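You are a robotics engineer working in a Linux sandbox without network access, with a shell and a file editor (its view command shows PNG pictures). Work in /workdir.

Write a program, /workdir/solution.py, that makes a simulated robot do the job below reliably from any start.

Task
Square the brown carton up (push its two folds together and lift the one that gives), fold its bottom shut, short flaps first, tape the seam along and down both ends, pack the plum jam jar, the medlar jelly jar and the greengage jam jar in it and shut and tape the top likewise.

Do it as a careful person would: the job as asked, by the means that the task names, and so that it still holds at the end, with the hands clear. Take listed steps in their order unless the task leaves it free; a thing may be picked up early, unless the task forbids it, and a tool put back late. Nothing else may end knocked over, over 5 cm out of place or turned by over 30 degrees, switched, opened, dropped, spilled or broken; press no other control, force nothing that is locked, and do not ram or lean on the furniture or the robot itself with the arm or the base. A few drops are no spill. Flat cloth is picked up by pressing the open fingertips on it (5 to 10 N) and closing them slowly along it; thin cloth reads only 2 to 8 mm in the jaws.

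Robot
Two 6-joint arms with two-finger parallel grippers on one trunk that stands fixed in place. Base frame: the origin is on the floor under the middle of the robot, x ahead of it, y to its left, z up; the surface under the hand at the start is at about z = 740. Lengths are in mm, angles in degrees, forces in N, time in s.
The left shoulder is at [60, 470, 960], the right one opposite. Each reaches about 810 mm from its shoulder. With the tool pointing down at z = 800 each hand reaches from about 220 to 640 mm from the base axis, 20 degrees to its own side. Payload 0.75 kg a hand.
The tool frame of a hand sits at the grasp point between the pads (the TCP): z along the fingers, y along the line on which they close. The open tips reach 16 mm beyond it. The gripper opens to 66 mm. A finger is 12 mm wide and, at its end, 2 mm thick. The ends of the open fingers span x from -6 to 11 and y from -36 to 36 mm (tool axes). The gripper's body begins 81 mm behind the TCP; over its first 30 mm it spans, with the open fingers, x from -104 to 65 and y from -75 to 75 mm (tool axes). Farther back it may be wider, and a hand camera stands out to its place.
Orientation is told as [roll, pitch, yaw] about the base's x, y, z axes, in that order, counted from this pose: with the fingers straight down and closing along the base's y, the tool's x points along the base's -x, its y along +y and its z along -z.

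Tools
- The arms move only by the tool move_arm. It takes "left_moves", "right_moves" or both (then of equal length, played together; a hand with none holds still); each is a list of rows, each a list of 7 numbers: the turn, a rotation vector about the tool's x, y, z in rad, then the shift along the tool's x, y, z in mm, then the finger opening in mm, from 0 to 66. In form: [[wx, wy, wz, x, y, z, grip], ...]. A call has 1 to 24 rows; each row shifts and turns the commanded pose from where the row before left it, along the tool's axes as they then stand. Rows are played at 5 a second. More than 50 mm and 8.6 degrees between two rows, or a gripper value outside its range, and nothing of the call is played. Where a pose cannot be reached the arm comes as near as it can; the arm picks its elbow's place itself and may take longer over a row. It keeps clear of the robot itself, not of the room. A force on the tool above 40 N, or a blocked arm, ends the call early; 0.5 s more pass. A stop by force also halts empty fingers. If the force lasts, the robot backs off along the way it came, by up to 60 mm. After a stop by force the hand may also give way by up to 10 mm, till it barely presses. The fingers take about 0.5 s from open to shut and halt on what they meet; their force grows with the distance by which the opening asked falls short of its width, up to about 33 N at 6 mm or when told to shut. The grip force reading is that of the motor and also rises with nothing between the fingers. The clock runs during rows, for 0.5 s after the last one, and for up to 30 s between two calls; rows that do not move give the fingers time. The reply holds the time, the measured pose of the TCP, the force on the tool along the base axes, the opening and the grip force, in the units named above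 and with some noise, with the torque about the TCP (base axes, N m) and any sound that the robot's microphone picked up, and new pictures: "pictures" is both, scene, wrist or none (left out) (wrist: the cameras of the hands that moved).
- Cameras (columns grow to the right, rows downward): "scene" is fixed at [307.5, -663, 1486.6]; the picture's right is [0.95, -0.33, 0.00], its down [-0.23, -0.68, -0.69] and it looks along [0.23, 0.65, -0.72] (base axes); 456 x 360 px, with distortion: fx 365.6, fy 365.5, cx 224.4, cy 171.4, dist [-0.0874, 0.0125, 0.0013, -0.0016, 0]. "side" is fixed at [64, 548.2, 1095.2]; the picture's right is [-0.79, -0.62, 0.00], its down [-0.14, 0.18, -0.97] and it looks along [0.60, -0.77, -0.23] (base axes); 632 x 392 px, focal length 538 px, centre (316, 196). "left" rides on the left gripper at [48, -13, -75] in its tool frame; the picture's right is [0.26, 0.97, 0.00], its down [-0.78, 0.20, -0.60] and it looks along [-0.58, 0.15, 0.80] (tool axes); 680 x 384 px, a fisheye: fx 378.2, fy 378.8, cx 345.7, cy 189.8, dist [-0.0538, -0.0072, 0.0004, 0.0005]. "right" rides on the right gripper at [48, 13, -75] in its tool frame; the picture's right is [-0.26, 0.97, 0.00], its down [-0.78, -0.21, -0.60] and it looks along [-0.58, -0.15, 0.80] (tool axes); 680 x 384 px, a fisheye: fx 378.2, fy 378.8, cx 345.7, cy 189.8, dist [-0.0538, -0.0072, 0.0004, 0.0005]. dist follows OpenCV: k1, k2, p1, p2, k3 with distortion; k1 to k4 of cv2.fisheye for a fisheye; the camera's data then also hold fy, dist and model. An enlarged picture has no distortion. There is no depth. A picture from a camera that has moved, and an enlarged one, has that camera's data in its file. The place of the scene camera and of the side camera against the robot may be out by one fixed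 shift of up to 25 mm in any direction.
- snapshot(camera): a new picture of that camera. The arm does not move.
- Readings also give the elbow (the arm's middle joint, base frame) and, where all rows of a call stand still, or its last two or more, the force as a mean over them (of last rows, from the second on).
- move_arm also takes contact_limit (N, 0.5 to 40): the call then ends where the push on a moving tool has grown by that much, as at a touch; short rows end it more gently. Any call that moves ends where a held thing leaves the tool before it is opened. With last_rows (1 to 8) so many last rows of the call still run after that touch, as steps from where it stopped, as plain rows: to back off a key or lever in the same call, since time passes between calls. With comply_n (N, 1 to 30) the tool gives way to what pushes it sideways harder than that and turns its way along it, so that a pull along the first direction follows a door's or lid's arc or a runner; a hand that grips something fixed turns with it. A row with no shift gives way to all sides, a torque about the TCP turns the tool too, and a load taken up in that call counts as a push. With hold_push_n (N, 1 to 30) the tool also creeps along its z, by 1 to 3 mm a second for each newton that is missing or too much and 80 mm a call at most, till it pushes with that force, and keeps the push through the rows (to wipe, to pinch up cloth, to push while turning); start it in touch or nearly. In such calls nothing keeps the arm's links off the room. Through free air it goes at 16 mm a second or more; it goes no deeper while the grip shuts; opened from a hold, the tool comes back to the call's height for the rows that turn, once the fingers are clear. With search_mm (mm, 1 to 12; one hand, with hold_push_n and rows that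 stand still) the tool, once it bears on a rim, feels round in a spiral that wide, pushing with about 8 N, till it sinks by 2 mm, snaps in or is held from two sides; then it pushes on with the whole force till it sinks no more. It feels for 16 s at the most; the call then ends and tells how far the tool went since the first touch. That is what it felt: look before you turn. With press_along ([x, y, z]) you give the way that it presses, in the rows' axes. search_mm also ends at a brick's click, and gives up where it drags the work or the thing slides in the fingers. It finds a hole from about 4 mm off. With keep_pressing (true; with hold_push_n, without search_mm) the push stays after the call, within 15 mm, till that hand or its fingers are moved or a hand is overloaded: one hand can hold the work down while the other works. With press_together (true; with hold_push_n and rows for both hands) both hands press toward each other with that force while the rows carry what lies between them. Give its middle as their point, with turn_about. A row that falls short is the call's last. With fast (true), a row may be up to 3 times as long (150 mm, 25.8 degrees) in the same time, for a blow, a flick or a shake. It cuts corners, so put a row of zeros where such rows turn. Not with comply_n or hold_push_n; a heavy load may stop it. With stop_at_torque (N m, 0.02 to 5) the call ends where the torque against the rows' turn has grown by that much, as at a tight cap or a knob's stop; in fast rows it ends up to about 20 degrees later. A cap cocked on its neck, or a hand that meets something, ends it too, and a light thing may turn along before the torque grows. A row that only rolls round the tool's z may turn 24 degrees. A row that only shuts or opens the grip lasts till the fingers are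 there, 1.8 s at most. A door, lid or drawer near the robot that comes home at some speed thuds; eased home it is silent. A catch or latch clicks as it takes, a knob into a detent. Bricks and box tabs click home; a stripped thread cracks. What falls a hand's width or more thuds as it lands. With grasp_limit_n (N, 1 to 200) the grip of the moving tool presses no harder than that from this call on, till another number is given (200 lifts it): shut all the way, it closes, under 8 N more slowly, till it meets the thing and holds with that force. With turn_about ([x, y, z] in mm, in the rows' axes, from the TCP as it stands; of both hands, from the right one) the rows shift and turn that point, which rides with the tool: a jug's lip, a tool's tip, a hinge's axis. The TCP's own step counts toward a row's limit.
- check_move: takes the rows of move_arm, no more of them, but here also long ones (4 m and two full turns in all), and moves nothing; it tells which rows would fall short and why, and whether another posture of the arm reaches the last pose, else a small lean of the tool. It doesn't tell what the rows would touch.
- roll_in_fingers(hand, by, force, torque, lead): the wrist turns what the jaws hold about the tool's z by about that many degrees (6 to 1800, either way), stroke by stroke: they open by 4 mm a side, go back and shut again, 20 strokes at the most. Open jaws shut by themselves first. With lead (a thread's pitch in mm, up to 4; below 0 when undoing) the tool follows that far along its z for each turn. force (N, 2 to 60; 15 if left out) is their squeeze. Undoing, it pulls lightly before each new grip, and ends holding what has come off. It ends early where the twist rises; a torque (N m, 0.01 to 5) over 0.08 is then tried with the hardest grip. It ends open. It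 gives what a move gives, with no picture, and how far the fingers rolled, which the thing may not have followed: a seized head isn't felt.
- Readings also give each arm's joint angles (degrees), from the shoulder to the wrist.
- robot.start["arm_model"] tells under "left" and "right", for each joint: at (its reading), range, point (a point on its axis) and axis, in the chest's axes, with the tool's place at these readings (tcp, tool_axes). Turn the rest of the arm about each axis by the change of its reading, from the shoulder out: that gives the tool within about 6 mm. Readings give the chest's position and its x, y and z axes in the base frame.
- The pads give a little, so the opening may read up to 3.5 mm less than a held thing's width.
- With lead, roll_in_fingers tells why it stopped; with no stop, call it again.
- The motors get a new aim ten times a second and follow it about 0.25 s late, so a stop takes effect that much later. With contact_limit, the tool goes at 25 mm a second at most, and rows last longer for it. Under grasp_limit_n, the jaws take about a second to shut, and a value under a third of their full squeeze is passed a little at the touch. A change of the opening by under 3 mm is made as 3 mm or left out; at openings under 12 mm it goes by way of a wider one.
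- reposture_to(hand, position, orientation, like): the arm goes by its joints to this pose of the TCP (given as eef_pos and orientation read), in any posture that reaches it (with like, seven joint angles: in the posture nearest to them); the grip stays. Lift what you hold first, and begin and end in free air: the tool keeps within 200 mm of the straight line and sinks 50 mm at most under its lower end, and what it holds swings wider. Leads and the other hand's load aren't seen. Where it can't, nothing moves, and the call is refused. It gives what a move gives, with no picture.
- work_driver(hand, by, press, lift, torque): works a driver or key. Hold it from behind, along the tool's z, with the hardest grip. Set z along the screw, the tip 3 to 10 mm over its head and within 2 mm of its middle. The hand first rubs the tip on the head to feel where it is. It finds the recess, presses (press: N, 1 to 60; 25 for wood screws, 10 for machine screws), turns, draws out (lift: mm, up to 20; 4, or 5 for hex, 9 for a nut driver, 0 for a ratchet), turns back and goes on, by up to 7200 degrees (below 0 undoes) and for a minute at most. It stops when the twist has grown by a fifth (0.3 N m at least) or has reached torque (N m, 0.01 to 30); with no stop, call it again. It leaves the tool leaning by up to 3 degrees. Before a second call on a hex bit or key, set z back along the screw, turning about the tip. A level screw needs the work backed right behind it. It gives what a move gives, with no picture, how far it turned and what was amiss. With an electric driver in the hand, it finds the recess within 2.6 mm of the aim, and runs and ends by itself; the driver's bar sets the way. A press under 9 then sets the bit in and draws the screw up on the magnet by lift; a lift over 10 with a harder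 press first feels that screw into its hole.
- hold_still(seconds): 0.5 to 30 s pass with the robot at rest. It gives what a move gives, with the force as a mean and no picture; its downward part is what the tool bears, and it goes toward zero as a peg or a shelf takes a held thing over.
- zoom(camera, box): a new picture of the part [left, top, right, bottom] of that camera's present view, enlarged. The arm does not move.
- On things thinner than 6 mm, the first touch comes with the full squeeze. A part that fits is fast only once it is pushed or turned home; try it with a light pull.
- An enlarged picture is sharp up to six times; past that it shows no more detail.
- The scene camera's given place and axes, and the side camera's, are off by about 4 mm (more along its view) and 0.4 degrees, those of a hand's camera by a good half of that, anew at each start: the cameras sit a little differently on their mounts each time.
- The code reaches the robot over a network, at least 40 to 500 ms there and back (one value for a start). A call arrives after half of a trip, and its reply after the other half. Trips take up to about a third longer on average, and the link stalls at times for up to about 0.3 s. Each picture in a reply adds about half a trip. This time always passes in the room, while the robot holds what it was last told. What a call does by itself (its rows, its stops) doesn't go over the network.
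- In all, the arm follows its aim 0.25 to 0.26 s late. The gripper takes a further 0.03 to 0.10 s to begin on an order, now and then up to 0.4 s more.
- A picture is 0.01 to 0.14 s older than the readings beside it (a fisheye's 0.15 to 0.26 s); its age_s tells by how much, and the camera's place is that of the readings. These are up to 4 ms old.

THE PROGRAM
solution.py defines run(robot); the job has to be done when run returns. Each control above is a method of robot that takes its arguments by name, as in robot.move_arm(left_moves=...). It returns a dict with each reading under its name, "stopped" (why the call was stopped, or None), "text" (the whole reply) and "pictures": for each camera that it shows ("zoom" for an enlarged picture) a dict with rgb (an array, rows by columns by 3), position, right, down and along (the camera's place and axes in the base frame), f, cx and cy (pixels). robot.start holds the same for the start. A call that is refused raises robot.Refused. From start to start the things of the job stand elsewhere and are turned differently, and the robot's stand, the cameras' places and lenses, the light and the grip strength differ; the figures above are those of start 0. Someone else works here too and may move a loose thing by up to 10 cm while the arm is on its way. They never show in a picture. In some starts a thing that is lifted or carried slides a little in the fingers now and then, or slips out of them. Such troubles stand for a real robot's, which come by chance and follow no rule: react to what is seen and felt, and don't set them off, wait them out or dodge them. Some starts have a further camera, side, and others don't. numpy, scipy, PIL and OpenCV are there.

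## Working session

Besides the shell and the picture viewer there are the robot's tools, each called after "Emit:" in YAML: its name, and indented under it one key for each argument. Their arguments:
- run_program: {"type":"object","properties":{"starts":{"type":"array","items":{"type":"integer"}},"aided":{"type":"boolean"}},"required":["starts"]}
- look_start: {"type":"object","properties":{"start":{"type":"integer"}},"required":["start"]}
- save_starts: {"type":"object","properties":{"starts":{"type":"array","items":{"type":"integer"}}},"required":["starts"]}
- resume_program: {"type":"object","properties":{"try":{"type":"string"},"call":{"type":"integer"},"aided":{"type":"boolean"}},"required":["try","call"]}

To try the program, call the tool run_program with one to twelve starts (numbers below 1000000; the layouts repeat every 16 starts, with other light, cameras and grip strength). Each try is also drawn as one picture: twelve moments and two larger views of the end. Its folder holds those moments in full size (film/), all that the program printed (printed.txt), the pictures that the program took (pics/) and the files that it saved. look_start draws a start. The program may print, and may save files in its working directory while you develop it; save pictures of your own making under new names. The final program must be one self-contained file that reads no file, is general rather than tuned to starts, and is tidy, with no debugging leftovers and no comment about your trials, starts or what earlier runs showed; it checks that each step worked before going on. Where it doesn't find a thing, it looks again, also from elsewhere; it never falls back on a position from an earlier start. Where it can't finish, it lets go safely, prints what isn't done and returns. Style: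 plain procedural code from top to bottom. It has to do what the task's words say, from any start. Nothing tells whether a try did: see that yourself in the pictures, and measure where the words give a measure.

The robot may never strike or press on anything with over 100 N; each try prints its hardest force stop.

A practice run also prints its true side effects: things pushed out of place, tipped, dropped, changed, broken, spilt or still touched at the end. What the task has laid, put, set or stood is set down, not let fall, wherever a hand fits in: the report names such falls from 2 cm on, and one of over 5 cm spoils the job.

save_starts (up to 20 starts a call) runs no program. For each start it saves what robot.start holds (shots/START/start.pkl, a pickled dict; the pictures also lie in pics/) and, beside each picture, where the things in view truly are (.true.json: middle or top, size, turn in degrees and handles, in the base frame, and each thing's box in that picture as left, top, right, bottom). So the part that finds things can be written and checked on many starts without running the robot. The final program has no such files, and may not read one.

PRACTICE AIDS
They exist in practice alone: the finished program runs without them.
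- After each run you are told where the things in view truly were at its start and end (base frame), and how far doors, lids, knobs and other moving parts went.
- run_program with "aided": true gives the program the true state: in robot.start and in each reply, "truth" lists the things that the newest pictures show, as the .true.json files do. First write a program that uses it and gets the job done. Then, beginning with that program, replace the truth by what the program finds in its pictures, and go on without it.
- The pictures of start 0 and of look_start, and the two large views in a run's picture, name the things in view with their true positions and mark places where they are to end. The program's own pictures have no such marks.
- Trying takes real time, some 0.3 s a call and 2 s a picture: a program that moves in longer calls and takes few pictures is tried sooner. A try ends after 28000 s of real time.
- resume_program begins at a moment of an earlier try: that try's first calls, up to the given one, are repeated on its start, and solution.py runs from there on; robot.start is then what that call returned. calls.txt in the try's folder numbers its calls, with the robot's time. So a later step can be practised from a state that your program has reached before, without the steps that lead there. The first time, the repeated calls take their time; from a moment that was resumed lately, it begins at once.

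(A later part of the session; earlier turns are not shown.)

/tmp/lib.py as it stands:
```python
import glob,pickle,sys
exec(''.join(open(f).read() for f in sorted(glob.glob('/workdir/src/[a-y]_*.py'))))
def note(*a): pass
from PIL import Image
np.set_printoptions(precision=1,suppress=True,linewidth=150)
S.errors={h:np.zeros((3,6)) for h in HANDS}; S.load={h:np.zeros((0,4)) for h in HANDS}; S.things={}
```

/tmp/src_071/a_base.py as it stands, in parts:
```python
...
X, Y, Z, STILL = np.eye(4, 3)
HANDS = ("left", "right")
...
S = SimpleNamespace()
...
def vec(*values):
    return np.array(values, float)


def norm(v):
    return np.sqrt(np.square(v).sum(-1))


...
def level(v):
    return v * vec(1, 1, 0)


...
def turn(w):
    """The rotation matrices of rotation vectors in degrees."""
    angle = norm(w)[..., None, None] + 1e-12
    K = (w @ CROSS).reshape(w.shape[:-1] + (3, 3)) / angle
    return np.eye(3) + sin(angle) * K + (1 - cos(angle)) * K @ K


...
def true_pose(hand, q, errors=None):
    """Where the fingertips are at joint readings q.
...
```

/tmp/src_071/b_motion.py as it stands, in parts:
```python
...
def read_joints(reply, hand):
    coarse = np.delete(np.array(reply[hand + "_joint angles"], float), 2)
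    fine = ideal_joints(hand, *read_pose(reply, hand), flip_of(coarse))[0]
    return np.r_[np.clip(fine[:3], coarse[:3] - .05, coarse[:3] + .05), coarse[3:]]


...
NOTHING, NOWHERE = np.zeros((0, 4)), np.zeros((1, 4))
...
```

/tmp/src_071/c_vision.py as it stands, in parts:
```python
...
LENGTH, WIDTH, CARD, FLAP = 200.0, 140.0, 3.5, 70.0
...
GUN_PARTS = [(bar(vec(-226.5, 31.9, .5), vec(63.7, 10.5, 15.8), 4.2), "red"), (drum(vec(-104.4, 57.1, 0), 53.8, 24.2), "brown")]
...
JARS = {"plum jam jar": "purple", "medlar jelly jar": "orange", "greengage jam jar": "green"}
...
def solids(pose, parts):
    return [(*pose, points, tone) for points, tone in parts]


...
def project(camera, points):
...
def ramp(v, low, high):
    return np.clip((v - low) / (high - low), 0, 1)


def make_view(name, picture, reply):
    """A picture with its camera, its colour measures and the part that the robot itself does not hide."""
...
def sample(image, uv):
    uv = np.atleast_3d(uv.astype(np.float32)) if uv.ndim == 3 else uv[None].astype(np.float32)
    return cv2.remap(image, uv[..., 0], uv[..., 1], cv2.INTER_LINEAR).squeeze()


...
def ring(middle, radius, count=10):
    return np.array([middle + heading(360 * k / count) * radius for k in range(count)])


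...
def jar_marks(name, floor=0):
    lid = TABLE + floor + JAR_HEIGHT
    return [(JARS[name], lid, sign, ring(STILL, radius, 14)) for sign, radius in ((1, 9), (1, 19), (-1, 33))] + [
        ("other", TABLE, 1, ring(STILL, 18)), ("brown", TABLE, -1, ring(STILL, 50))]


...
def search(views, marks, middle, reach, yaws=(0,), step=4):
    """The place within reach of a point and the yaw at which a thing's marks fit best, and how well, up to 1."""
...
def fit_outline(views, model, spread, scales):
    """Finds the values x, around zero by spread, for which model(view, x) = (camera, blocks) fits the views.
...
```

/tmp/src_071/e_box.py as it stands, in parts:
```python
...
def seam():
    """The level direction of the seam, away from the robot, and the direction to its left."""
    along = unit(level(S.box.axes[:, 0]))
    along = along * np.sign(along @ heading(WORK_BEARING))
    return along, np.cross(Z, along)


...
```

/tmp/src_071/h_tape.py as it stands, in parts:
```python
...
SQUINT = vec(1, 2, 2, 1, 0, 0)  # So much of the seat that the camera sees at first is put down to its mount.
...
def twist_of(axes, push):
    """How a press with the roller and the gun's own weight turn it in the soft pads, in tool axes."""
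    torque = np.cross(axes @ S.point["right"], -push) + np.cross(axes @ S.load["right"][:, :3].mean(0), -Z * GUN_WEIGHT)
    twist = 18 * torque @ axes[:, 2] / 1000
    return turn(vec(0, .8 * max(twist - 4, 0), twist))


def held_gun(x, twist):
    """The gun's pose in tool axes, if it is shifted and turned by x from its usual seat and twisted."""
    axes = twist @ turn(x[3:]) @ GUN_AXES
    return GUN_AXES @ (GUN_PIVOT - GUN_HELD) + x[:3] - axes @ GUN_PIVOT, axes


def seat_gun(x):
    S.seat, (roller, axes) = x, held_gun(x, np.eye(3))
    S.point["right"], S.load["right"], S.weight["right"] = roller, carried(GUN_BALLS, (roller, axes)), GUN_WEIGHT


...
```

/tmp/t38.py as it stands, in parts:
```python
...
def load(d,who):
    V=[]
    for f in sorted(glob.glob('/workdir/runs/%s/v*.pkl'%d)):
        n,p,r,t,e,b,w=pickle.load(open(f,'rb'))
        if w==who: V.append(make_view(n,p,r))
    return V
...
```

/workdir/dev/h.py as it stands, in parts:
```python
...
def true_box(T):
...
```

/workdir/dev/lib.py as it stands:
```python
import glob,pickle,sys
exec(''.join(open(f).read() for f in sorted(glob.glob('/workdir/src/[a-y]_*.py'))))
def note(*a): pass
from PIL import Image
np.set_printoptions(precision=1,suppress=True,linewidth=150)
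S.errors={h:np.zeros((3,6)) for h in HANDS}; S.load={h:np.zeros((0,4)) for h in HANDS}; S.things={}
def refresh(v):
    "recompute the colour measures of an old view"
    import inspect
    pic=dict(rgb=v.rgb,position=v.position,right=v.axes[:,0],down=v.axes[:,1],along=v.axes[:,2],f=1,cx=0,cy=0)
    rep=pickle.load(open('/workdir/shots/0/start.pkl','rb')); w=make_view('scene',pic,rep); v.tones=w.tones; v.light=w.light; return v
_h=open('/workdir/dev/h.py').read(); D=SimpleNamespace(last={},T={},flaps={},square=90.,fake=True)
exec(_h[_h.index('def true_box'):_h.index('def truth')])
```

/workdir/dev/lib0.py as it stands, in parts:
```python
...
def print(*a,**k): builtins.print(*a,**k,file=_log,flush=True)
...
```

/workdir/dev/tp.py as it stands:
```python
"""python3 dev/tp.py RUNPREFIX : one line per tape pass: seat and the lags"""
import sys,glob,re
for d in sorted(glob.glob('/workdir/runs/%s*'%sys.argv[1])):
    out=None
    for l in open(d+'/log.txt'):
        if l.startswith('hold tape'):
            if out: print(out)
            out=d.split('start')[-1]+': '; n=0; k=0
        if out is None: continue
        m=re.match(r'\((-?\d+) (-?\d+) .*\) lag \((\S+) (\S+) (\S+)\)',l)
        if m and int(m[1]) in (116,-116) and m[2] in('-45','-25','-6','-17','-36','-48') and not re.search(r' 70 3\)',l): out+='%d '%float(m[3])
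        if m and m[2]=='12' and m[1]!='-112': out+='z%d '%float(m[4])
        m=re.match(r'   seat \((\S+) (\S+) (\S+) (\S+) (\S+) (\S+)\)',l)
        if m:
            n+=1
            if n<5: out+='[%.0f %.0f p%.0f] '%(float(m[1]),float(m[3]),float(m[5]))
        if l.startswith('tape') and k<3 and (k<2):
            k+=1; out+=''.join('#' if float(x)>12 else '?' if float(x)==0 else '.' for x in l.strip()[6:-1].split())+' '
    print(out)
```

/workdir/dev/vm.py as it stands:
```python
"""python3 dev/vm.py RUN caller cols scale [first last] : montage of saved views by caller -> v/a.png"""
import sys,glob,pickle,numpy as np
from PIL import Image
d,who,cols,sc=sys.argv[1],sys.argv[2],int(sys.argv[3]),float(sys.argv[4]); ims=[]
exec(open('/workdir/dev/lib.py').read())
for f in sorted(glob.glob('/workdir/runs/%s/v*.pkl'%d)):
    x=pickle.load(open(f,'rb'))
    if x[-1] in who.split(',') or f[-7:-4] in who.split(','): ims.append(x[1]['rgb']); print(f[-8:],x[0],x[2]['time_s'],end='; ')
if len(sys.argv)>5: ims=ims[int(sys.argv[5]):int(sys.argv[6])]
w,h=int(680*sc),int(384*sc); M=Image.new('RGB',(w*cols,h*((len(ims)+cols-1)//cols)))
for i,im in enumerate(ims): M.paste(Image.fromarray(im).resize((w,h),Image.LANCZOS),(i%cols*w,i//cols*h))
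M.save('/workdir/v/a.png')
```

```bash
cd /workdir; echo 20; awk '/^CK 5/{p=1} /^CK 6/{p=0} p' runs/071_start20/log.txt | cut -c1-175 | head -32; echo 6; awk '/^CK 5/{p=1} p' runs/071_start6/log.txt | grep -vE "^\(|^   TRUE|^posture|^  is" | cut -c1-165 | head -90
```

```text
20
CK 5 t 522.1
recheck fold_short_flaps 0.91 1.4
short held C (371 -115 859) yaw -27 up (-0 0 -57) sq 87 lb:104 rb:104 L (-0 0 -1) (2 1 5) 0 R (-2 2 -2) (2 4 3) 0
wedged C (367 -126 859) yaw -32 up (0 0 -57) sq 89 lb:92 rb:89 L (-1 -2 -6) (2 -8 -0) 0 R (-2 -1 -4) (3 -1 7) 43
STOP stopped in row 2 (left hand): the arm was blocked (hand on something outside); the commanded pose is now the measured one
TROUBLE <lambda> a hand is blocked t 599.9
survey 0.82 C (355 -130 860) yaw -31 up (-0 0 -57) sq 88 bb:4 lb:79 rb:101
  is C (364 -130 859) yaw -31 up (0 0 -57) sq 89 lb:55 bb:4 rb:59
recheck carry_box 0.74 2.5
carried C (369 -105 859) yaw -27 up (-0 0 -57) sq 89 lb:55 bb:4 ft:-3 rb:56 L (2 3 1) (2 14 1) 66 R (2 2 4) (-8 -12 10) 66
survey 0.9 C (361 -107 860) yaw -26 up (0 -0 -57) sq 88 bb:3 lb:77 rb:110
  is C (369 -106 859) yaw -27 up (0 0 -57) sq 89 lb:55 bb:3 rb:56
recheck fold_short_flaps 0.67 5.5
short held C (367 -107 859) yaw -26 up (-0 -0 -57) sq 88 lb:101 bb:4 rb:105 L (-0 0 -1) (2 -1 5) 0 R (-1 1 -3) (5 5 1) 0
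wedged C (370 -122 859) yaw -29 up (-0 -0 -57) sq 92 lb:92 bb:4 ft:4 rb:86 L (-0 -1 -6) (1 -6 -2) 0 R (5 -4 -6) (5 0 14) 40
STOP stopped in row 2 (left hand): the arm was blocked (hand on something outside); the commanded pose is now the measured one
TROUBLE <lambda> a hand is blocked t 772.1
survey 0.83 C (357 -130 860) yaw -31 up (-0 0 -57) sq 90 bb:5 lb:62 rb:58
  is C (367 -130 859) yaw -32 up (-0 0 -57) sq 90 lb:60 bb:4 rb:57
recheck carry_box 0.73 3.1
carried C (369 -106 859) yaw -27 up (0 0 -57) sq 89 lb:57 bb:4 rb:57 bt:3 L (1 2 1) (8 8 -1) 66 R (0 2 1) (-8 -13 7) 66
survey 0.91 C (360 -107 860) yaw -26 up (0 -0 -57) sq 89 bb:4 lb:59 rb:58
  is C (369 -106 859) yaw -27 up (0 -0 -57) sq 89 lb:57 bb:4 rb:57
recheck fold_short_flaps 0.88 2.3
short held C (367 -107 859) yaw -27 up (0 -0 -57) sq 89 lb:102 bb:4 rb:102 L (1 1 -1) (-1 6 2) 0 R (-2 2 -0) (-3 -1 3) 0
wedged C (367 -119 859) yaw -32 up (0 -0 -57) sq 91 lb:91 bb:4 rb:86 L (-1 0 -8) (2 -8 -1) 0 R (1 -1 0) (2 0 4) 44
STOP stopped in row 2 (left hand): the arm was blocked (hand on something outside); the commanded pose is now the measured one
TROUBLE <lambda> a hand is blocked t 942.5
survey 0.83 C (352 -127 860) yaw -32 up (-0 0 -57) sq 90 bb:6 lb:74 rb:105
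  is C (362 -127 859) yaw -32 up (-0 0 -57) sq 90 lb:63 bb:6 rb:58
recheck carry_box 0.71 2.6
carried C (370 -107 862) yaw -27 up (1 2 -57) sq 89 lb:58 bb:4 rb:58 L (-0 1 3) (4 12 0) 66 R (-0 1 2) (-7 -13 5) 64
6
CK 5 t 447.2
recheck fold_short_flaps 0.88 2.6
short held C (352 -112 859) yaw -27 up (0 0 -57) sq 87 lb:104 rb:102 L (2 1 -2) (1 6 2) 0 R (0 1 -1) (-4 0 3) 0
wedged C (348 -128 859) yaw -34 up (-0 0 -57) sq 91 ft:3 lb:93 rb:86 L (0 2 -7) (2 -8 -1) 0 R (2 -3 -6) (4 -1 14) 40
STOP stopped in row 1 (left hand): the arm was blocked (hand on something outside); the commanded pose is now the measured one
TROUBLE <lambda> a hand is blocked t 511.4
survey 0.8 C (338 -139 857) yaw -34 up (-1 0 -57) sq 89 fb:3 bb:5 lb:80 rb:112
survey 0.81 C (338 -139 857) yaw -34 up (-1 0 -57) sq 89 bb:5 lb:59 rb:54
recheck carry_box 0.76 2.6
carried C (348 -104 859) yaw -26 up (0 0 -57) sq 89 ft:-6 lb:54 bt:4 bb:3 rb:53 L (0 -1 3) (7 6 2) 66 R (1 1 3) (-7 -12 9) 66
survey 0.84 C (341 -111 856) yaw -26 up (-1 0 -57) sq 88 bb:4 lb:55 rb:54
recheck fold_short_flaps 0.82 1.7
short held C (346 -105 859) yaw -26 up (-0 0 -57) sq 89 lb:100 bb:4 rb:101 L (1 -0 1) (1 -2 4) 0 R (-1 1 0) (-1 1 4) 0
wedged C (345 -119 859) yaw -32 up (0 -0 -57) sq 90 lb:94 bb:4 rb:90 L (-1 1 -5) (2 -7 0) 0 R (0 -2 -6) (3 -2 11) 43
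left long C (341 -120 859) yaw -31 up (0 0 -57) sq 91 ft:4 lb:95 bb:87 rb:92 L (-14 -8 0) (10 -6 6) 66 R (-4 -3 -8) (-1 -4 14) 43
right long C (356 -110 859) yaw -26 up (-0 -0 -57) sq 89 lb:90 bt:8 fb:90 bb:86 rb:90 L (2 1 0) (0 4 2) 66 R (-0 1 0) (-3 -6 8) 0
survey 0.9 C (346 -117 857) yaw -26 up (-1 0 -57) sq 89 fb:47 bb:52 lb:88 rb:89
CK 6 t 712.2
gun (472 -509 1.8) (-0.07 -1.4 1.8) 0.99 (483 -506 769) 2
gun (473 -511 1.3) (1 -1.5 -0.53) 0.91 (483 -506 769) 2
hold tape gun 22 (-0.17 0.62 0.43)
   seat (-5.6 -1.1 2.2 0.03 -4.7 1.3) 0.89 33
   seat (-3.8 -0.21 2.3 -0.23 -4.2 0.53) 0.86 32
recheck hold_long_flaps 0.62 3.5
held C (351 -113 859) yaw -25 up (-0 0 -57) sq 89 ft:3 lb:90 fb:90 bb:90 rb:90 L (-3 -1 1) (-2 -4 20) 24 R (1 2 2) (-2 -1 -5) 22
   seat (-2 0.05 3.3 0.19 -3.7 2.3) 0.86 32
   seat (-2.6 -0.35 2.9 -0.07 -3.8 4.4) 0.87 32
   seat (-3.1 -0.51 3.1 0.31 -4.8 -0.73) 0.87 32
   seat (-3.4 -1.2 2.9 -2.3 -5.9 -3) 0.85 34
   seat (-3.9 -1.1 2.9 -3.2 -4.8 -0.23) 0.89 34
   seat (-3.8 -1.2 3 -2.9 -3.7 -0.01) 0.87 33
   seat (-4.1 -1.2 3 -3 -2.6 -0.76) 0.87 33
STOP stopped in row 16 (right hand): the held thing left the tool; the commanded pose is now the measured one
TROUBLE tape_seam the tape gun has slipped out of the fingers t 860.0
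survey 0.81 C (347 -125 856) yaw -21 up (-1 0 -57) sq 89 fb:69 bb:79 lb:84 rb:88
tape (109 108 106 106 107 106 105 105)
tape (-0 -0 81 82 85 81 79 79 78 78 80 83 84)
tape (81 76 68 67 75 75 0 0 0 -0 -0 -0 -0)
tape (44 40 43 42 38 37 35 34)
CK 7 t 915.2
recheck carry_box 0.35 19.5
TROUBLE pack_jars the carton is not where it was t 941.5
survey 0.86 C (340 -89 856) yaw -27 up (-0 -0 -57) sq 89 fb:80 bb:81 lb:87 rb:88
recheck carry_box 0.71 17.1
TROUBLE pack_jars the carton is not where it was t 1001.8
survey 0.77 C (342 -74 856) yaw -26 up (-1 0 -57) sq 88 fb:67 bb:71 lb:83 rb:83
survey 0.76 C (342 -75 856) yaw -26 up (-1 -0 -57) sq 88 fb:67 bb:71 lb:83 rb:81
survey 0.79 C (342 -75 857) yaw -26 up (-1 -1 -57) sq 88 fb:66 bb:71 lb:84 rb:82
recheck carry_box 0.61 21
TROUBLE pack_jars the carton is not where it was t 1078.2
survey 0.79 C (341 -61 857) yaw -20 up (-0 -0 -57) sq 89 fb:68 bb:71 lb:81 rb:81
survey 0.79 C (341 -61 856) yaw -20 up (-1 -1 -57) sq 89 fb:67 bb:71 lb:80 rb:81
recheck carry_box 0.52 2.3
TROUBLE pack_jars the carton is not where it was t 1143.5
survey 0.81 C (341 -60 857) yaw -20 up (-0 -0 -57) sq 89 fb:69 bb:70 lb:81 rb:81
recheck carry_box 0.51 23
carried C (382 44 805) yaw -177 up (-1 13 56) sq 89 lb:90 fb:90 bb:90 rb:90 L (-5 -10 -4) (-11 18 5) 66 R (9 -6 26) (-2 -21 34) 66
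survey 0.92 C (382 52 788) yaw -179 up (0 0 57) sq 89 fb:69 bb:70 lb:81 rb:81
recheck carry_box 0.72 3.4
carried C (373 59 790) yaw -179 up (-0 -0 57) sq 89 lb:90 fb:90 bb:90 rb:90 L (-0 3 2) (2 11 7) 66 R (-2 6 2) (-0 -10 6) 66
survey 0.95 C (368 50 788) yaw -180 up (1 0 57) sq 89 fb:69 bb:70 lb:81 rb:81
inside plum jam jar:((269 83 0) 0 0.16) medlar jelly jar:((353 86 0) 0 0.24) greengage jam jar:((269 83 0) 0 0.16)
plum jam jar (588 401 772) False 0.85 1
medlar jelly jar (502 397 772) False 0.83 1
greengage jam jar (547 308 772) False 0.87 1
plum jam jar (583 402 772) False 0.81 0.86
hold jar 45 (0.11 0.65 -0.87)
recheck pack_jar 0.93 2.5
in C (372 57 790) yaw -180 up (-0 -0 57) sq 89 lb:90 fb:90 bb:90 rb:90 L (-1 -1 5) (-1 1 4) 45
medlar jelly jar (508 394 772) False 0.7 0.97
hold jar 46 (0.88 0.64 -0.35)
recheck pack_jar 0.95 1.5
in C (372 57 790) yaw -180 up (-0 0 57) sq 89 lb:90 fb:90 bb:90 rb:90 L (-0 -1 3) (-1 2 2) 46
greengage jam jar (545 310 772) False 0.8 0.94
hold jar 0 (0.76 0.97 0.21)
TROUBLE pack_jars the fingers have missed the jar t 1422.4
survey 0.89 C (368 51 787) yaw -180 up (0 1 57) sq 90 fb:69 bb:70 lb:81 rb:81
inside plum jam jar:((353 93 0) 0 0.87) medlar jelly jar:((389 45 0) 0 0.8) greengage jam jar:((269 87 0) 0 0.14)
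greengage jam jar (510 239 772) False 0.87 1
greengage jam jar (504 239 772) False 0.8 0.93
hold jar 46 (-0.43 0.26 -0.9)
greengage jam jar (591 401 772) False 0.79 0.58
greengage jam jar (593 401 772) False 0.91 0.66
greengage jam jar (599 401 766) 193 0.85 0.57
greengage jam jar (598 402 772) False 0.9 0.87
hold jar 46 (-0.5 0.7 -0.45)
STOP stopped in row 4 (left hand): the held thing left the tool; the commanded pose is now the measured one
TROUBLE pack_jars the jar has slipped out of the fingers t 1502.6
survey 0.88 C (367 52 787) yaw 180 up (0 0 57) sq 89 fb:69 bb:70 lb:81 rb:81
inside plum jam jar:((352 94 0) 0 0.87) medlar jelly jar:((388 46 0) 0 0.81) greengage jam jar:((268 85 0) 0 0.17)
```

```bash
cd /workdir; python3 dev/vm.py 071_start6 survey,recheck,locate_gun 4 0.45 0 200 | tr ';' '\n' | awk '$3>850' | tr '\n' ';' | cut -c1-1500; echo; grep -h "^wedged" runs/071*/log.txt | cut -c1-60 | head -20;  grep -h "^short held" runs/071*/log.txt | cut -c1-60 | head -20
```

```text
 v094.pkl left 888.2; v095.pkl right 889.4; v100.pkl left 940.4; v101.pkl right 941.5; v102.pkl left 976.2; v103.pkl right 977.4; v104.pkl left 1000.6; v105.pkl right 1001.8; v106.pkl left 1036.9; v107.pkl right 1038.0; v108.pkl left 1042.4; v109.pkl right 1043.6; v110.pkl left 1049.6; v111.pkl right 1050.8; v112.pkl left 1077.0; v113.pkl right 1078.2; v114.pkl left 1112.8; v115.pkl right 1113.9; v116.pkl left 1118.3; v117.pkl right 1119.5; v118.pkl left 1142.4; v119.pkl right 1143.5; v120.pkl left 1178.8; v121.pkl right 1180.0; v122.pkl left 1203.0; v123.pkl right 1204.1; v125.pkl left 1254.8; v126.pkl right 1255.9; v127.pkl left 1271.5; v128.pkl right 1272.6; v130.pkl left 1306.5; v131.pkl right 1307.7; v137.pkl right 1353.2; v140.pkl right 1395.7; v143.pkl left 1442.1; v144.pkl right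 1443.3; v151.pkl left 1524.1; v152.pkl right 1525.3; v157.pkl right 1571.2; v160.pkl left 1597.5; v161.pkl right 1598.7; v162.pkl left 1617.0; v163.pkl right 1618.1; v165.pkl left 1653.1; v166.pkl right 1654.3; v167.pkl left 1668.1; v168.pkl right 1669.3; v173.pkl left 1755.2; v174.pkl right 1756.4; v175.pkl right 1761.0; v176.pkl right 1764.4; v177.pkl right 1768.3; v178.pkl right 1771.5; v179.pkl right 1775.4; v180.pkl left 1799.9; v181.pkl right 1801.1; v184.pkl right 1818.8; v185.pkl right 1821.5; v186.pkl right 1824.6; v187.pkl right 1827.8; v188.pkl right 1831.4; v189.pkl left 1851.3; v190.pkl right 1852.5; v193.pkl right 1870.2; v194.pkl right 1872.9; v195.pkl right 1876.0; v196.pkl rig

wedged C (367 -125 859) yaw -33 up (-0 0 -57) sq 92 lb:96 rb
wedged C (364 -115 790) yaw 152 up (0 0 57) sq 90 lb:90 fb:9
wedged C (362 -119 859) yaw -27 up (-0 0 -57) sq 90 rb:90 lb
wedged C (364 -109 790) yaw 151 up (0 -0 57) sq 88 bb:90 rb:
wedged C (361 -125 859) yaw -33 up (0 -0 -57) sq 89 lb:89 rb
wedged C (369 -110 790) yaw 151 up (-0 -0 57) sq 89 bb:90 fb
wedged C (367 -126 859) yaw -32 up (0 0 -57) sq 89 lb:92 rb:
wedged C (370 -122 859) yaw -29 up (-0 -0 -57) sq 92 lb:92 b
wedged C (367 -119 859) yaw -32 up (0 -0 -57) sq 91 lb:91 bb
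wedged C (367 -117 859) yaw -32 up (0 0 -57) sq 91 lb:93 bb:
wedged C (374 -111 790) yaw 152 up (0 -0 57) sq 90 lb:90 fb:
wedged C (357 -116 859) yaw -32 up (0 0 -57) sq 91 lb:93 rb:
wedged C (366 -108 790) yaw 152 up (-0 -0 57) sq 90 lb:90 bb
wedged C (355 -121 859) yaw -25 up (0 0 -57) sq 93 rb:85 lb:
wedged C (364 -110 790) yaw 150 up (0 -0 57) sq 90 bb:90 rb:
wedged C (348 -128 859) yaw -34 up (-0 0 -57) sq 91 ft:3 lb:
wedged C (345 -119 859) yaw -32 up (0 -0 -57) sq 90 lb:94 bb
wedged C (348 -109 790) yaw 153 up (0 -0 57) sq 89 lt:93 lb:
wedged C (354 -109 859) yaw -29 up (0 0 -57) sq 92 lb:93 rb:
wedged C (360 -113 790) yaw 152 up (0 -0 57) sq 90 lb:90 fb:
short held C (364 -109 859) yaw -25 up (-0 0 -57) sq 87 lb:1
short held C (364 -106 790) yaw 152 up (-0 0 57) sq 90 lb:90
short held C (365 -111 859) yaw -26 up (-0 0 -57) sq 87 rb:1
short held C (360 -102 790) yaw 152 up (0 0 57) sq 88 bb:90 
short held C (365 -117 859) yaw -28 up (0 0 -57) sq 88 lb:10
short held C (363 -104 790) yaw 152 up (-0 -0 57) sq 89 bb:9
short held C (371 -115 859) yaw -27 up (-0 0 -57) sq 87 lb:1
short held C (367 -107 859) yaw -26 up (-0 -0 -57) sq 88 lb:
short held C (367 -107 859) yaw -27 up (0 -0 -57) sq 89 lb:1
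short held C (368 -107 859) yaw -27 up (0 -0 -57) sq 89 lb:1
short held C (371 -106 790) yaw 152 up (-0 -0 57) sq 90 lb:9
short held C (357 -106 859) yaw -30 up (0 0 -57) sq 90 lb:10
short held C (363 -103 790) yaw 153 up (-0 0 57) sq 90 lb:90
short held C (356 -117 859) yaw -27 up (0 -0 -57) sq 87 rb:1
short held C (358 -104 790) yaw 151 up (-0 0 57) sq 90 bb:90
short held C (352 -112 859) yaw -27 up (0 0 -57) sq 87 lb:10
short held C (346 -105 859) yaw -26 up (-0 0 -57) sq 89 lb:1
short held C (350 -98 790) yaw 152 up (0 0 57) sq 89 lt:103 
short held C (353 -104 859) yaw -29 up (0 0 -57) sq 89 lb:10
short held C (356 -108 790) yaw 152 up (-0 -0 57) sq 90 lb:9
```

```bash
cd /workdir
python3 dev/vm.py 071_start6 094,095,100,101,102,103,114,115,130,131,175,178 3 0.62 >/dev/null; python3 - <<'E'
import pickle,glob
for f in sorted(glob.glob('/workdir/runs/071_start6/v*.pkl')):
    x=pickle.load(open(f,'rb'))
    if int(f[-7:-4])>90 and int(f[-7:-4])<180:
        t=[t for t in x[3] or [] if 'gun' in t['name']]
        if t and (t[0]['centre']!=globals().get('l')): l=t[0]['centre']; print(f[-7:-4],x[-1],l,t[0]['yaw'],t[0]['tilt'])
E
```

```text
091 see_gun [155.0, -17.0, 976.0] -23.0 88
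093 see_gun [159.0, -18.0, 971.0] -23.0 88
099 tape_shows [445.0, -393.0, 767.0] -50.0 176
100 recheck [382.0, -256.0, 768.0] -41.0 176
102 survey [383.0, -256.0, 768.0] -41.0 176
104 recheck [317.0, -189.0, 767.0] -26.0 176
112 recheck [315.0, -176.0, 767.0] -21.0 176
122 recheck [320.0, -159.0, 767.0] -16.0 176
125 survey [326.0, -181.0, 767.0] -28.0 176
127 recheck [327.0, -183.0, 769.0] -29.0 180
130 survey [322.0, -183.0, 767.0] -41.0 176
165 survey [224.0, -313.0, 767.0] -69.0 176
```

View /workdir/v/a.png

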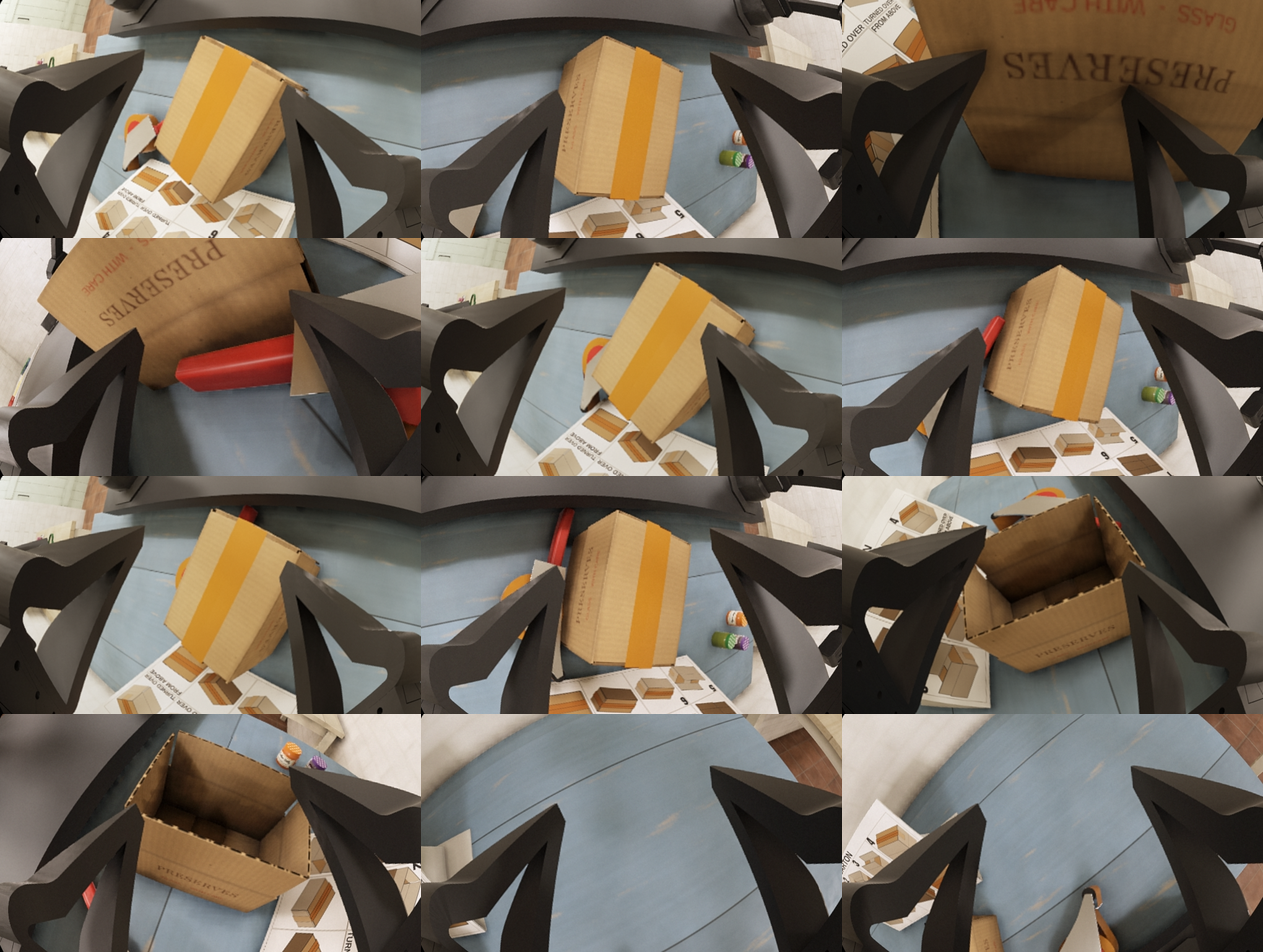

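```bash
cd /workdir; awk '/^CK 7/{p=1} /^CK 8/{p=0} p' runs/071_start27/log.txt | grep -vE "^\(|^   TRUE|^posture|^  is" | cut -c1-165; python3 dev/vm.py 071_start27 look_for_packed_jars 2 0.9; python3 - <<'E'
import pickle,glob
for s in (6,9,13,17,23,27):
  last={}
  for f in sorted(glob.glob('/workdir/runs/071_start%d/v*.pkl'%s)):
    x=pickle.load(open(f,'rb'))
    for t in x[3] or []:
        if 'jar' in t['name']:
            k=(tuple(round(c/20) for c in t['centre']))
            if last.get(t['name'],k)!=k and t['centre'][2]<800 and not (abs(t['centre'][2]-778)<2) and (t['centre'][1]<295 or t['centre'][2]<770): print(s,f[-7:-4],x[-1],t['name'][:4],t['centre'],t.get('tilt'))
            last[t['name']]=k
E
```

```text
CK 7 t 1037.1
recheck carry_box 0.83 3.4
carried C (368 49 793) yaw -180 up (-1 2 57) sq 90 bb:90 rb:90 fb:90 lb:90 L (2 0 2) (-1 10 5) 66 R (-1 0 1) (-3 -11 1) 66
survey 0.95 C (371 52 788) yaw -180 up (0 -0 57) sq 89 fb:90 bb:90 lb:90 rb:90
plum jam jar (545 317 772) False 0.75 0.99
hold jar 46 (-0.77 0.67 0.61)
recheck pack_jar 0.77 3
in C (367 51 790) yaw -180 up (-0 0 57) sq 90 bb:90 rb:90 fb:90 lb:90 L (1 -1 6) (-2 2 9) 46
medlar jelly jar (501 401 772) False 0.63 1
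hold jar 46 (3.2 -1.8 0.82)
STOP stopped in row 11 (left hand): the held thing left the tool; the commanded pose is now the measured one
TROUBLE pack_jars the jar has slipped out of the fingers t 1225.0
survey 0.86 C (361 37 788) yaw 170 up (0 -0 57) sq 89 fb:90 bb:90 lb:90 rb:90
recheck carry_box 0.92 2.8
carried C (369 48 792) yaw 180 up (-0 1 57) sq 90 bb:90 rb:90 fb:90 lb:90 L (-0 -1 2) (-3 10 2) 66 R (1 -1 -1) (0 -11 1) 66
survey 0.9 C (372 50 788) yaw -180 up (0 -0 57) sq 89 fb:90 bb:90 lb:90 rb:90
inside plum jam jar:((360 95 0) 0 0.87) medlar jelly jar:((357 47 0) 0 0.36) greengage jam jar:((399 -52 0) 0 0.17)
greengage jam jar (590 403 772) False 0.87 0.96
greengage jam jar (586 402 772) False 0.8 0.9
hold jar 46 (0.07 -0.79 0.07)
recheck pack_jar 0.85 3.5
in C (370 48 790) yaw -180 up (-0 -0 57) sq 90 bb:90 rb:90 fb:90 lb:90 L (1 -2 6) (-3 5 9) 45
inside plum jam jar:((357 95 0) 0 0.87) medlar jelly jar:((402 7.9 0) 0 0.42) greengage jam jar:((357 7.9 0) 0 0.84)
survey 0.82 C (373 50 788) yaw -180 up (0 -0 57) sq 90 fb:90 bb:90 lb:90 rb:90
v113.pkl left 1325.2; v118.pkl left 1397.5; 6 143 survey gree [512.0, 247.0, 772.0] 0
9 021 survey gree [564.0, -78.0, 772.0] 0
9 027 locate_jar gree [362.0, 106.0, 772.0] 0
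13 019 survey plum [312.0, -42.0, 772.0] 0
23 017 locate_jar plum [278.0, 160.0, 772.0] 0
27 106 survey medl [529.0, 115.0, 765.0] 90
```

View /workdir/v/a.png

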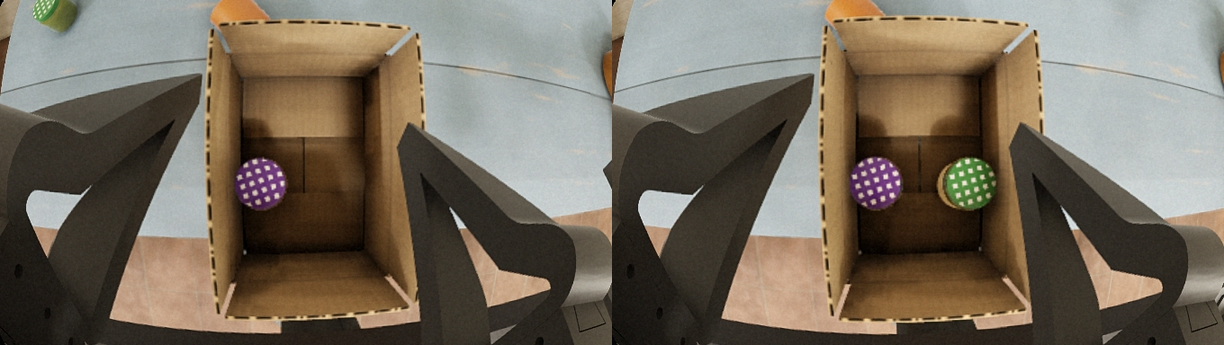

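```bash
cd /workdir; cat > /tmp/t3.py <<'E'
exec(open('/workdir/dev/lib.py').read())
for f in sorted(glob.glob('/workdir/runs/07[01]*/v*.pkl')):
    import os
    x=pickle.load(open(f,'rb'))
    if x[-1]!='look_for_packed_jars': continue
    name,pic,rep,tr,S.errors,S.box,who=x; v=make_view(name,pic,rep)
    d=cv2.blur(np.abs(v.light-cv2.blur(v.light,(9,9))),(11,11)); v.tones['checks']=ramp(d,.03,.07)
    out=[]
    for n in JARS:
        m=jar_marks(n,2*CARD); lid=m[0][1]
        p0,_,s0=search([v],m[:3],S.box.middle,110,step=3)
        p,_,s=search([v],m[:2]+[('checks',*k[1:]) for k in m[:2]],S.box.middle,110,step=3)
        t=[t for t in tr if t['name']==n and norm(level(np.array(t['centre'])-S.box.middle))<100]
        out.append('%s %.2f %.2f d%.2f'%('IN ' if t else 'out',s0,s,sample(d,project(v,ring(p+Z*lid,12))).mean()))
    print(f[14:26],' | '.join(out))
E
python3 /tmp/t3.py
cat > /tmp/t4.py <<'E'
exec(open('/workdir/dev/lib.py').read())
from multiprocessing import Pool
def passes(d):
    P=[]
    for f in sorted(glob.glob(d+'/v*.pkl')):
        x=pickle.load(open(f,'rb'))
        if x[-1]=='fetch_gun': P.append([])
        if x[-1]=='see_gun': P[-1].append(x)
    return P
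def truth_of(x,G0):
    T={t['name']:t for t in x[3] or []}; t=T.get('red tape gun')
    c,h=np.array(t['centre']),np.array(t['handles'][0])
    def g(y):
        G=turn(y)@G0; return np.r_[(G@vec(93.4,17,0)-(c-h)),np.degrees(np.arccos(G[2,2]))-t['tilt'],y*.02]
    G=turn(least_squares(g,np.zeros(3)).x)@G0; return c-G@vec(-138.5,50.5,-1),(true_box(T) if len(T)>3 else None)
def work(P):
    res={}
    for var in VARS:
        seat=np.zeros(6); squint=None; off=None; errs=[]; k=0
        for x in P:
            name,pic,rep,tr,S.errors,S.box,who=x; v=make_view(name,pic,rep); v.clear[:]=1
            p,R=true_pose('right',read_joints(rep,'right')); a=seam()[0]; B=np.array([a,Z,np.cross(a,Z)])
            far=norm(level(p-S.box.middle))>330 and k==0
            k+=not far
            pr,dn={0:(0,0),1:(0,0),2:(-1.5,4),3:(-1.5,3),4:(0,1),5:(5,0)}.get(k,(5.5,1))
            S.point={}; S.weight={}; seat_gun(seat); tw=twist_of(R,a*pr-Z*dn); S.load={h:NOTHING for h in HANDS}
            base=seat*VARS[var][0] if squint is not None else np.zeros(6)
            def model(view,y):
                r,ax=held_gun(base+y,tw); return view,solids((p+R@r,R@ax),GUN_PARTS)
            y,_,sh=fit_outline([v],model,VARS[var][1] if squint is not None else vec(4,2,4,5,5,8),(24,16,10,6,4,2.5,1.5,1.5)); seat=base+y
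            if far: squint=np.clip(seat,-SQUINT,SQUINT)
            r,ax=held_gun(seat-squint,tw); t,b=truth_of(x,R@ax)
            if k==1 and b: off=b.middle-S.box.middle
            errs.append((k,B@(p+R@r-t)))
        res[var]=[(k,e+B@(off if off is not None else STILL)) for k,e in errs]
    return res
VARS={'now':(0,vec(4,2,4,5,5,8)),'prev':(vec(1,1,1,1,1,0),vec(4,2,4,5,5,8)),'prevtight':(vec(1,1,1,1,1,0),vec(2,1,2,3,3,8)),'wide':(0,vec(4,2,4,5,12,8))}
if __name__=='__main__':
    allP=[(d[-2:],P) for d in sorted(glob.glob('/workdir/runs/071*')) for P in passes(d)[:3]]
    R=Pool(8).map(work,[P for _,P in allP])
    for var in VARS:
        print(var)
        for k in range(0,9):
            e=np.array([e for r in R for kk,e in r[var] if kk==k]); print('  ',k,e.mean(0),e.std(0),np.abs(e[:,2]).max().round())
    for (d,_),r in zip(allP,R): print(d,[int(e[2]) for k,e in r['now']],[int(e[2]) for k,e in r['prev']])
E
nproc; time python3 /tmp/t4.py
```

```text
070_start17/ out 0.16 0.00 d0.03 | out 0.16 0.00 d0.03 | out 0.16 0.00 d0.03
070_start17/ out 0.15 0.00 d0.03 | out 0.15 0.00 d0.03 | out 0.15 0.00 d0.03
070_start17/ out 0.14 0.00 d0.03 | out 0.14 0.00 d0.03 | out 0.14 0.00 d0.03
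070_start17/ out 0.14 0.00 d0.03 | out 0.14 0.00 d0.03 | out 0.14 0.00 d0.03
070_start17/ out 0.14 0.00 d0.03 | out 0.14 0.00 d0.03 | out 0.14 0.00 d0.03
070_start17/ out 0.14 0.00 d0.03 | out 0.14 0.00 d0.03 | out 0.14 0.00 d0.03
070_start17/ out 0.15 0.00 d0.03 | out 0.15 0.00 d0.03 | out 0.15 0.00 d0.03
070_start20/ IN  0.87 0.87 d0.18 | IN  0.70 0.87 d0.11 | IN  0.87 0.87 d0.20
070_start9/v IN  0.87 0.87 d0.20 | IN  0.86 0.87 d0.08 | out 0.14 0.00 d0.03
070_start9/v IN  0.87 0.87 d0.19 | IN  0.86 0.87 d0.10 | IN  0.87 0.87 d0.21
071_start0/v IN  0.87 0.87 d0.20 | IN  0.87 0.87 d0.10 | IN  0.87 0.87 d0.19
071_start13/ IN  0.87 0.87 d0.19 | IN  0.83 0.87 d0.11 | IN  0.87 0.87 d0.21
071_start17/ out 0.14 0.00 d0.03 | out 0.14 0.00 d0.03 | out 0.14 0.00 d0.03
071_start17/ IN  0.87 0.87 d0.19 | IN  0.87 0.87 d0.11 | IN  0.86 0.86 d0.20
071_start20/ IN  0.86 0.86 d0.19 | IN  0.63 0.87 d0.10 | IN  0.87 0.87 d0.19
071_start23/ out 0.14 0.00 d0.02 | out 0.14 0.00 d0.02 | out 0.14 0.00 d0.02
071_start23/ IN  0.84 0.85 d0.21 | IN  0.87 0.87 d0.12 | out 0.12 0.00 d0.03
071_start23/ IN  0.87 0.87 d0.20 | IN  0.87 0.86 d0.11 | IN  0.87 0.87 d0.21
071_start27/ IN  0.87 0.87 d0.19 | out 0.36 0.13 d0.11 | out 0.17 0.00 d0.06
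071_start27/ IN  0.87 0.87 d0.19 | out 0.42 0.34 d0.08 | IN  0.84 0.87 d0.20
071_start6/v out 0.16 0.00 d0.02 | out 0.24 0.00 d0.05 | out 0.16 0.00 d0.02
071_start6/v IN  0.87 0.87 d0.23 | IN  0.80 0.87 d0.10 | out 0.14 0.00 d0.02
071_start6/v IN  0.87 0.87 d0.23 | IN  0.81 0.87 d0.10 | out 0.17 0.00 d0.02
071_start6/v IN  0.87 0.87 d0.21 | IN  0.80 0.87 d0.12 | IN  0.85 0.86 d0.21
071_start9/v IN  0.87 0.87 d0.18 | IN  0.86 0.87 d0.09 | IN  0.87 0.87 d0.20
2
now
   0 [ 0.5 -2.9  1.5] [1.7 2.6 3. ] 6.0
   1 [-0.4 -2.8  4.1] [2.1 2.  5.4] 20.0
   2 [-2.1 -1.9  5.6] [2.4 1.8 4. ] 17.0
   3 [-0.9 -2.7  1.2] [2.8 1.9 4.3] 9.0
   4 [ 2.2 -1.6 -3. ] [1.7 1.7 2.3] 7.0
   5 [ 2.2 -1.3 -4.2] [2.5 1.1 5.5] 22.0
   6 [ 1.5 -1.8 -9.8] [ 5.8  1.3 11.5] 40.0
   7 [ 2.1 -1.9 -9.1] [ 4.2  1.8 11.5] 39.0
   8 [ 1.9 -2.2 -7.3] [ 4.5  2.3 11.6] 40.0
prev
   0 [ 0.5 -2.9  1.5] [1.7 2.6 3. ] 6.0
   1 [-0.4 -2.9  3.5] [1.9 1.9 5.2] 19.0
   2 [-1.4 -2.5  4. ] [2.1 1.7 4.3] 15.0
   3 [ 0.2 -3.   0.2] [2.3 1.8 2.8] 8.0
   4 [ 2.8 -1.3 -3.1] [1.5 1.7 2. ] 7.0
   5 [ 3.3 -1.  -4.3] [1.6 1.2 2.7] 10.0
   6 [ 3.3 -1.9 -8.4] [ 2.2  1.7 10. ] 38.0
   7 [ 3.7 -1.9 -7.9] [ 1.4  2.3 10.8] 41.0
   8 [ 3.2 -2.2 -6.5] [ 1.7  3.2 11.5] 43.0
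prevtight
   0 [ 0.5 -2.9  1.5] [1.7 2.6 3. ] 6.0
   1 [-0.9 -2.4  3.8] [1.7 2.  5.4] 16.0
   2 [-2.2 -1.9  3.9] [2.1 1.7 3.6] 13.0
   3 [-0.2 -2.8  0.3] [2.2 1.7 1.9] 4.0
   4 [ 2.1 -1.8 -2.7] [1.4 1.7 2. ] 6.0
   5 [ 3.  -1.1 -4.3] [1.7 1.1 2.9] 9.0
   6 [ 3.3 -1.9 -9.2] [2.4 1.6 9.2] 38.0
   7 [ 3.6 -1.9 -8.1] [ 1.5  2.  10.6] 40.0
   8 [ 3.2 -2.1 -6.4] [ 1.7  3.  11.6] 42.0
wide
   0 [ 0.5 -2.9  1.5] [1.7 2.6 3. ] 6.0
   1 [-0.4 -2.8  4.2] [2.  2.  5.9] 20.0
   2 [-2.7 -1.2  7. ] [3.1 3.4 7.5] 35.0
   3 [-1.9 -1.2  6.1] [ 4.6  5.2 14.4] 54.0
   4 [ 2.1 -1.7 -2.5] [1.7 1.7 2. ] 6.0
   5 [ 2.2 -1.3 -3.3] [2.5 1.1 5.8] 23.0
   6 [ 1.4 -1.6 -8.7] [ 5.8  1.4 13.3] 46.0
   7 [ 2.2 -1.8 -7.6] [ 4.   1.8 12.7] 42.0
   8 [ 1.9 -2.1 -6.2] [ 4.5  2.4 12.6] 42.0
t0 [0, 1, 0, -9, -6, -3, 0, -3, -2] [0, 1, 0, -8, -7, -4, 0, -2, -2]
t0 [0, 4, 1, -2, -2, -7, -8, -7, -6] [0, 4, 1, -3, -2, -4, -4, -3, -4]
t0 [-1, 1, 7, -8, -2, -3, -4, -5, -2] [-1, 0, 6, 0, -2, -4, -1, -3, -1]
13 [4, 5, 2, 1, -2, -1, -2, 0, -1] [4, 4, 1, 1, -2, -1, -5, -3, -2]
13 [3, -1, 0, 2, 0, 0, -6, -5, -2] [3, -2, 0, 1, 0, 0, -7, -5, -2]
13 [5, 2, 6, 2, 0, 0, -7, 0, 0] [5, 2, 5, 2, 0, -2, -5, -2, -2]
17 [0, 10, 10, 6, -1, -2, -1, -7, -1] [0, 8, 15, 4, -3, -1, 0, 0, 1]
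17 [-1, 5, 5, 1, 0, -1, -4, -5, -3] [-1, 5, 4, 1, 0, -2, -3, -4, -2]
20 [-5, 5, 2, 2, -3, -6, -8, -9, -3] [-5, 3, -2, -1, -3, -7, -7, -6, -4]
20 [-2, 0, 3, -1, -6, -4, -8, -3, -2] [-2, 0, 2, 0, -5, -3, -4, -2, -1]
20 [-2, 0, 7, -2, -3, -4, -4, -4, -3] [-2, 0, 5, -2, -1, -2, -1, -3, -2]
23 [2, 9, 6, 8, -1, 5, -38, -37, -34] [2, 8, 5, 2, -5, -7, -38, -37, -38]
23 [5, 3, 3, 2, -1, -3, -27, -25, -26] [5, 2, 3, 2, 0, -2, -7, -4, -3]
23 [1, 10, 6, 4, -5, -21, -39, -39, -40] [1, 10, 5, 2, -4, -9, -36, -41, -42]
27 [2, -2, 10, 3, -1, -7, -10, -9, -2] [2, -3, 3, 0, -1, -5, -8, -8, -4]
27 [0, 1, 5, 0, -5, -8, -8, -10, -7] [0, 0, -2, -3, -4, -6, -7, -9, -5]
t6 [3, 6, 3, 0, -4, 0, -3, 1, 2] [3, 5, 1, 0, -4, -1, -4, -2, 0]
t9 [3, 0, 2, 0, -5, -8, -6, -4, -2] [3, 0, 2, 0, -4, -8, -8, -5, -1]
t9 [5, 20, 17, 6, 1, 4, 6, 3, 2] [5, 19, 11, 1, -2, 0, -4, -3, -2]
t9 [3, -2, 9, 2, -5, -6, -9, -8, -7] [3, -3, 7, 2, -4, -6, -8, -8, -7]
real	0m41.996s
user	1m20.703s
sys	0m1.947s
```

```bash
cd /workdir; cat dev/sg.py | head -30; python3 dev/sg.py 071_start9 "[9,10,11,12,18,19]" | cut -c1-150
```

```text
"""python3 dev/sg.py RUN first last : see_gun views with the fitted outline -> v/a.png"""
exec(open('/workdir/dev/lib.py').read())
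d=sys.argv[1]; ims=[]
fs=[f for f in sorted(glob.glob('/workdir/runs/%s/v*.pkl'%d)) if pickle.load(open(f,'rb'))[-1]=='see_gun']
idx=eval(sys.argv[2])
for i in idx:
    name,pic,reply,tr,err,box,who=pickle.load(open(fs[i],'rb'))
    S.errors=err; take(reply); view=make_view(name,pic,reply); view.clear[:]=1
    p,R=where('right')
    def model(view,x):
        roller,axes=held_gun(x,np.eye(3)); return view,solids((p+R@roller,R@axes),GUN_PARTS)
    x,_,share=fit_outline([view],model,vec(4,2,4,5,5,8),(24,16,10,6,4,2.5,1.5,1.5))
    print(i,fs[i][-8:],reply['time_s'],x,round(share,2))
    im=view.rgb.copy(); b=model(view,x)[1]; index,local,outward,rim=silhouette(view.position,b)
    for u in project(view,block_points(b,index,local)): cv2.circle(im,tuple(u.astype(int)),1,(0,255,0),-1)
    t=np.dstack([view.tones['red'],view.tones['brown'],0*view.light])*255
    ims+= [im,t.astype(np.uint8)]
w,h=453,256; cols=4; M=Image.new('RGB',(w*cols,h*((len(ims)+cols-1)//cols)))
for i,im in enumerate(ims): M.paste(Image.fromarray(im).resize((w,h),Image.LANCZOS),(i%cols*w,i//cols*h))
M.save('/workdir/v/a.png')
9 v130.pkl 1362.4 [-2.3 -1.   3.3 -0.1 -5.2  1.1] 0.89
10 v131.pkl 1372.3 [-3.1 -1.9  1.9 -0.2 -1.3  0.7] 0.86
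11 v134.pkl 1401.9 [-1.5 -2.3  3.8 -0.1 -3.2  1.4] 0.86
12 v135.pkl 1427.3 [-1.5 -1.6  4.7 -0.9 -4.1  0.9] 0.86
18 v160.pkl 1609.3 [ 0.3 -1.  -1.7 -0.6 -1.9  0.1] 0.89
19 v161.pkl 1620.6 [-0.4 -2.9  0.8  0.4 -1.3  0.3] 0.88
```

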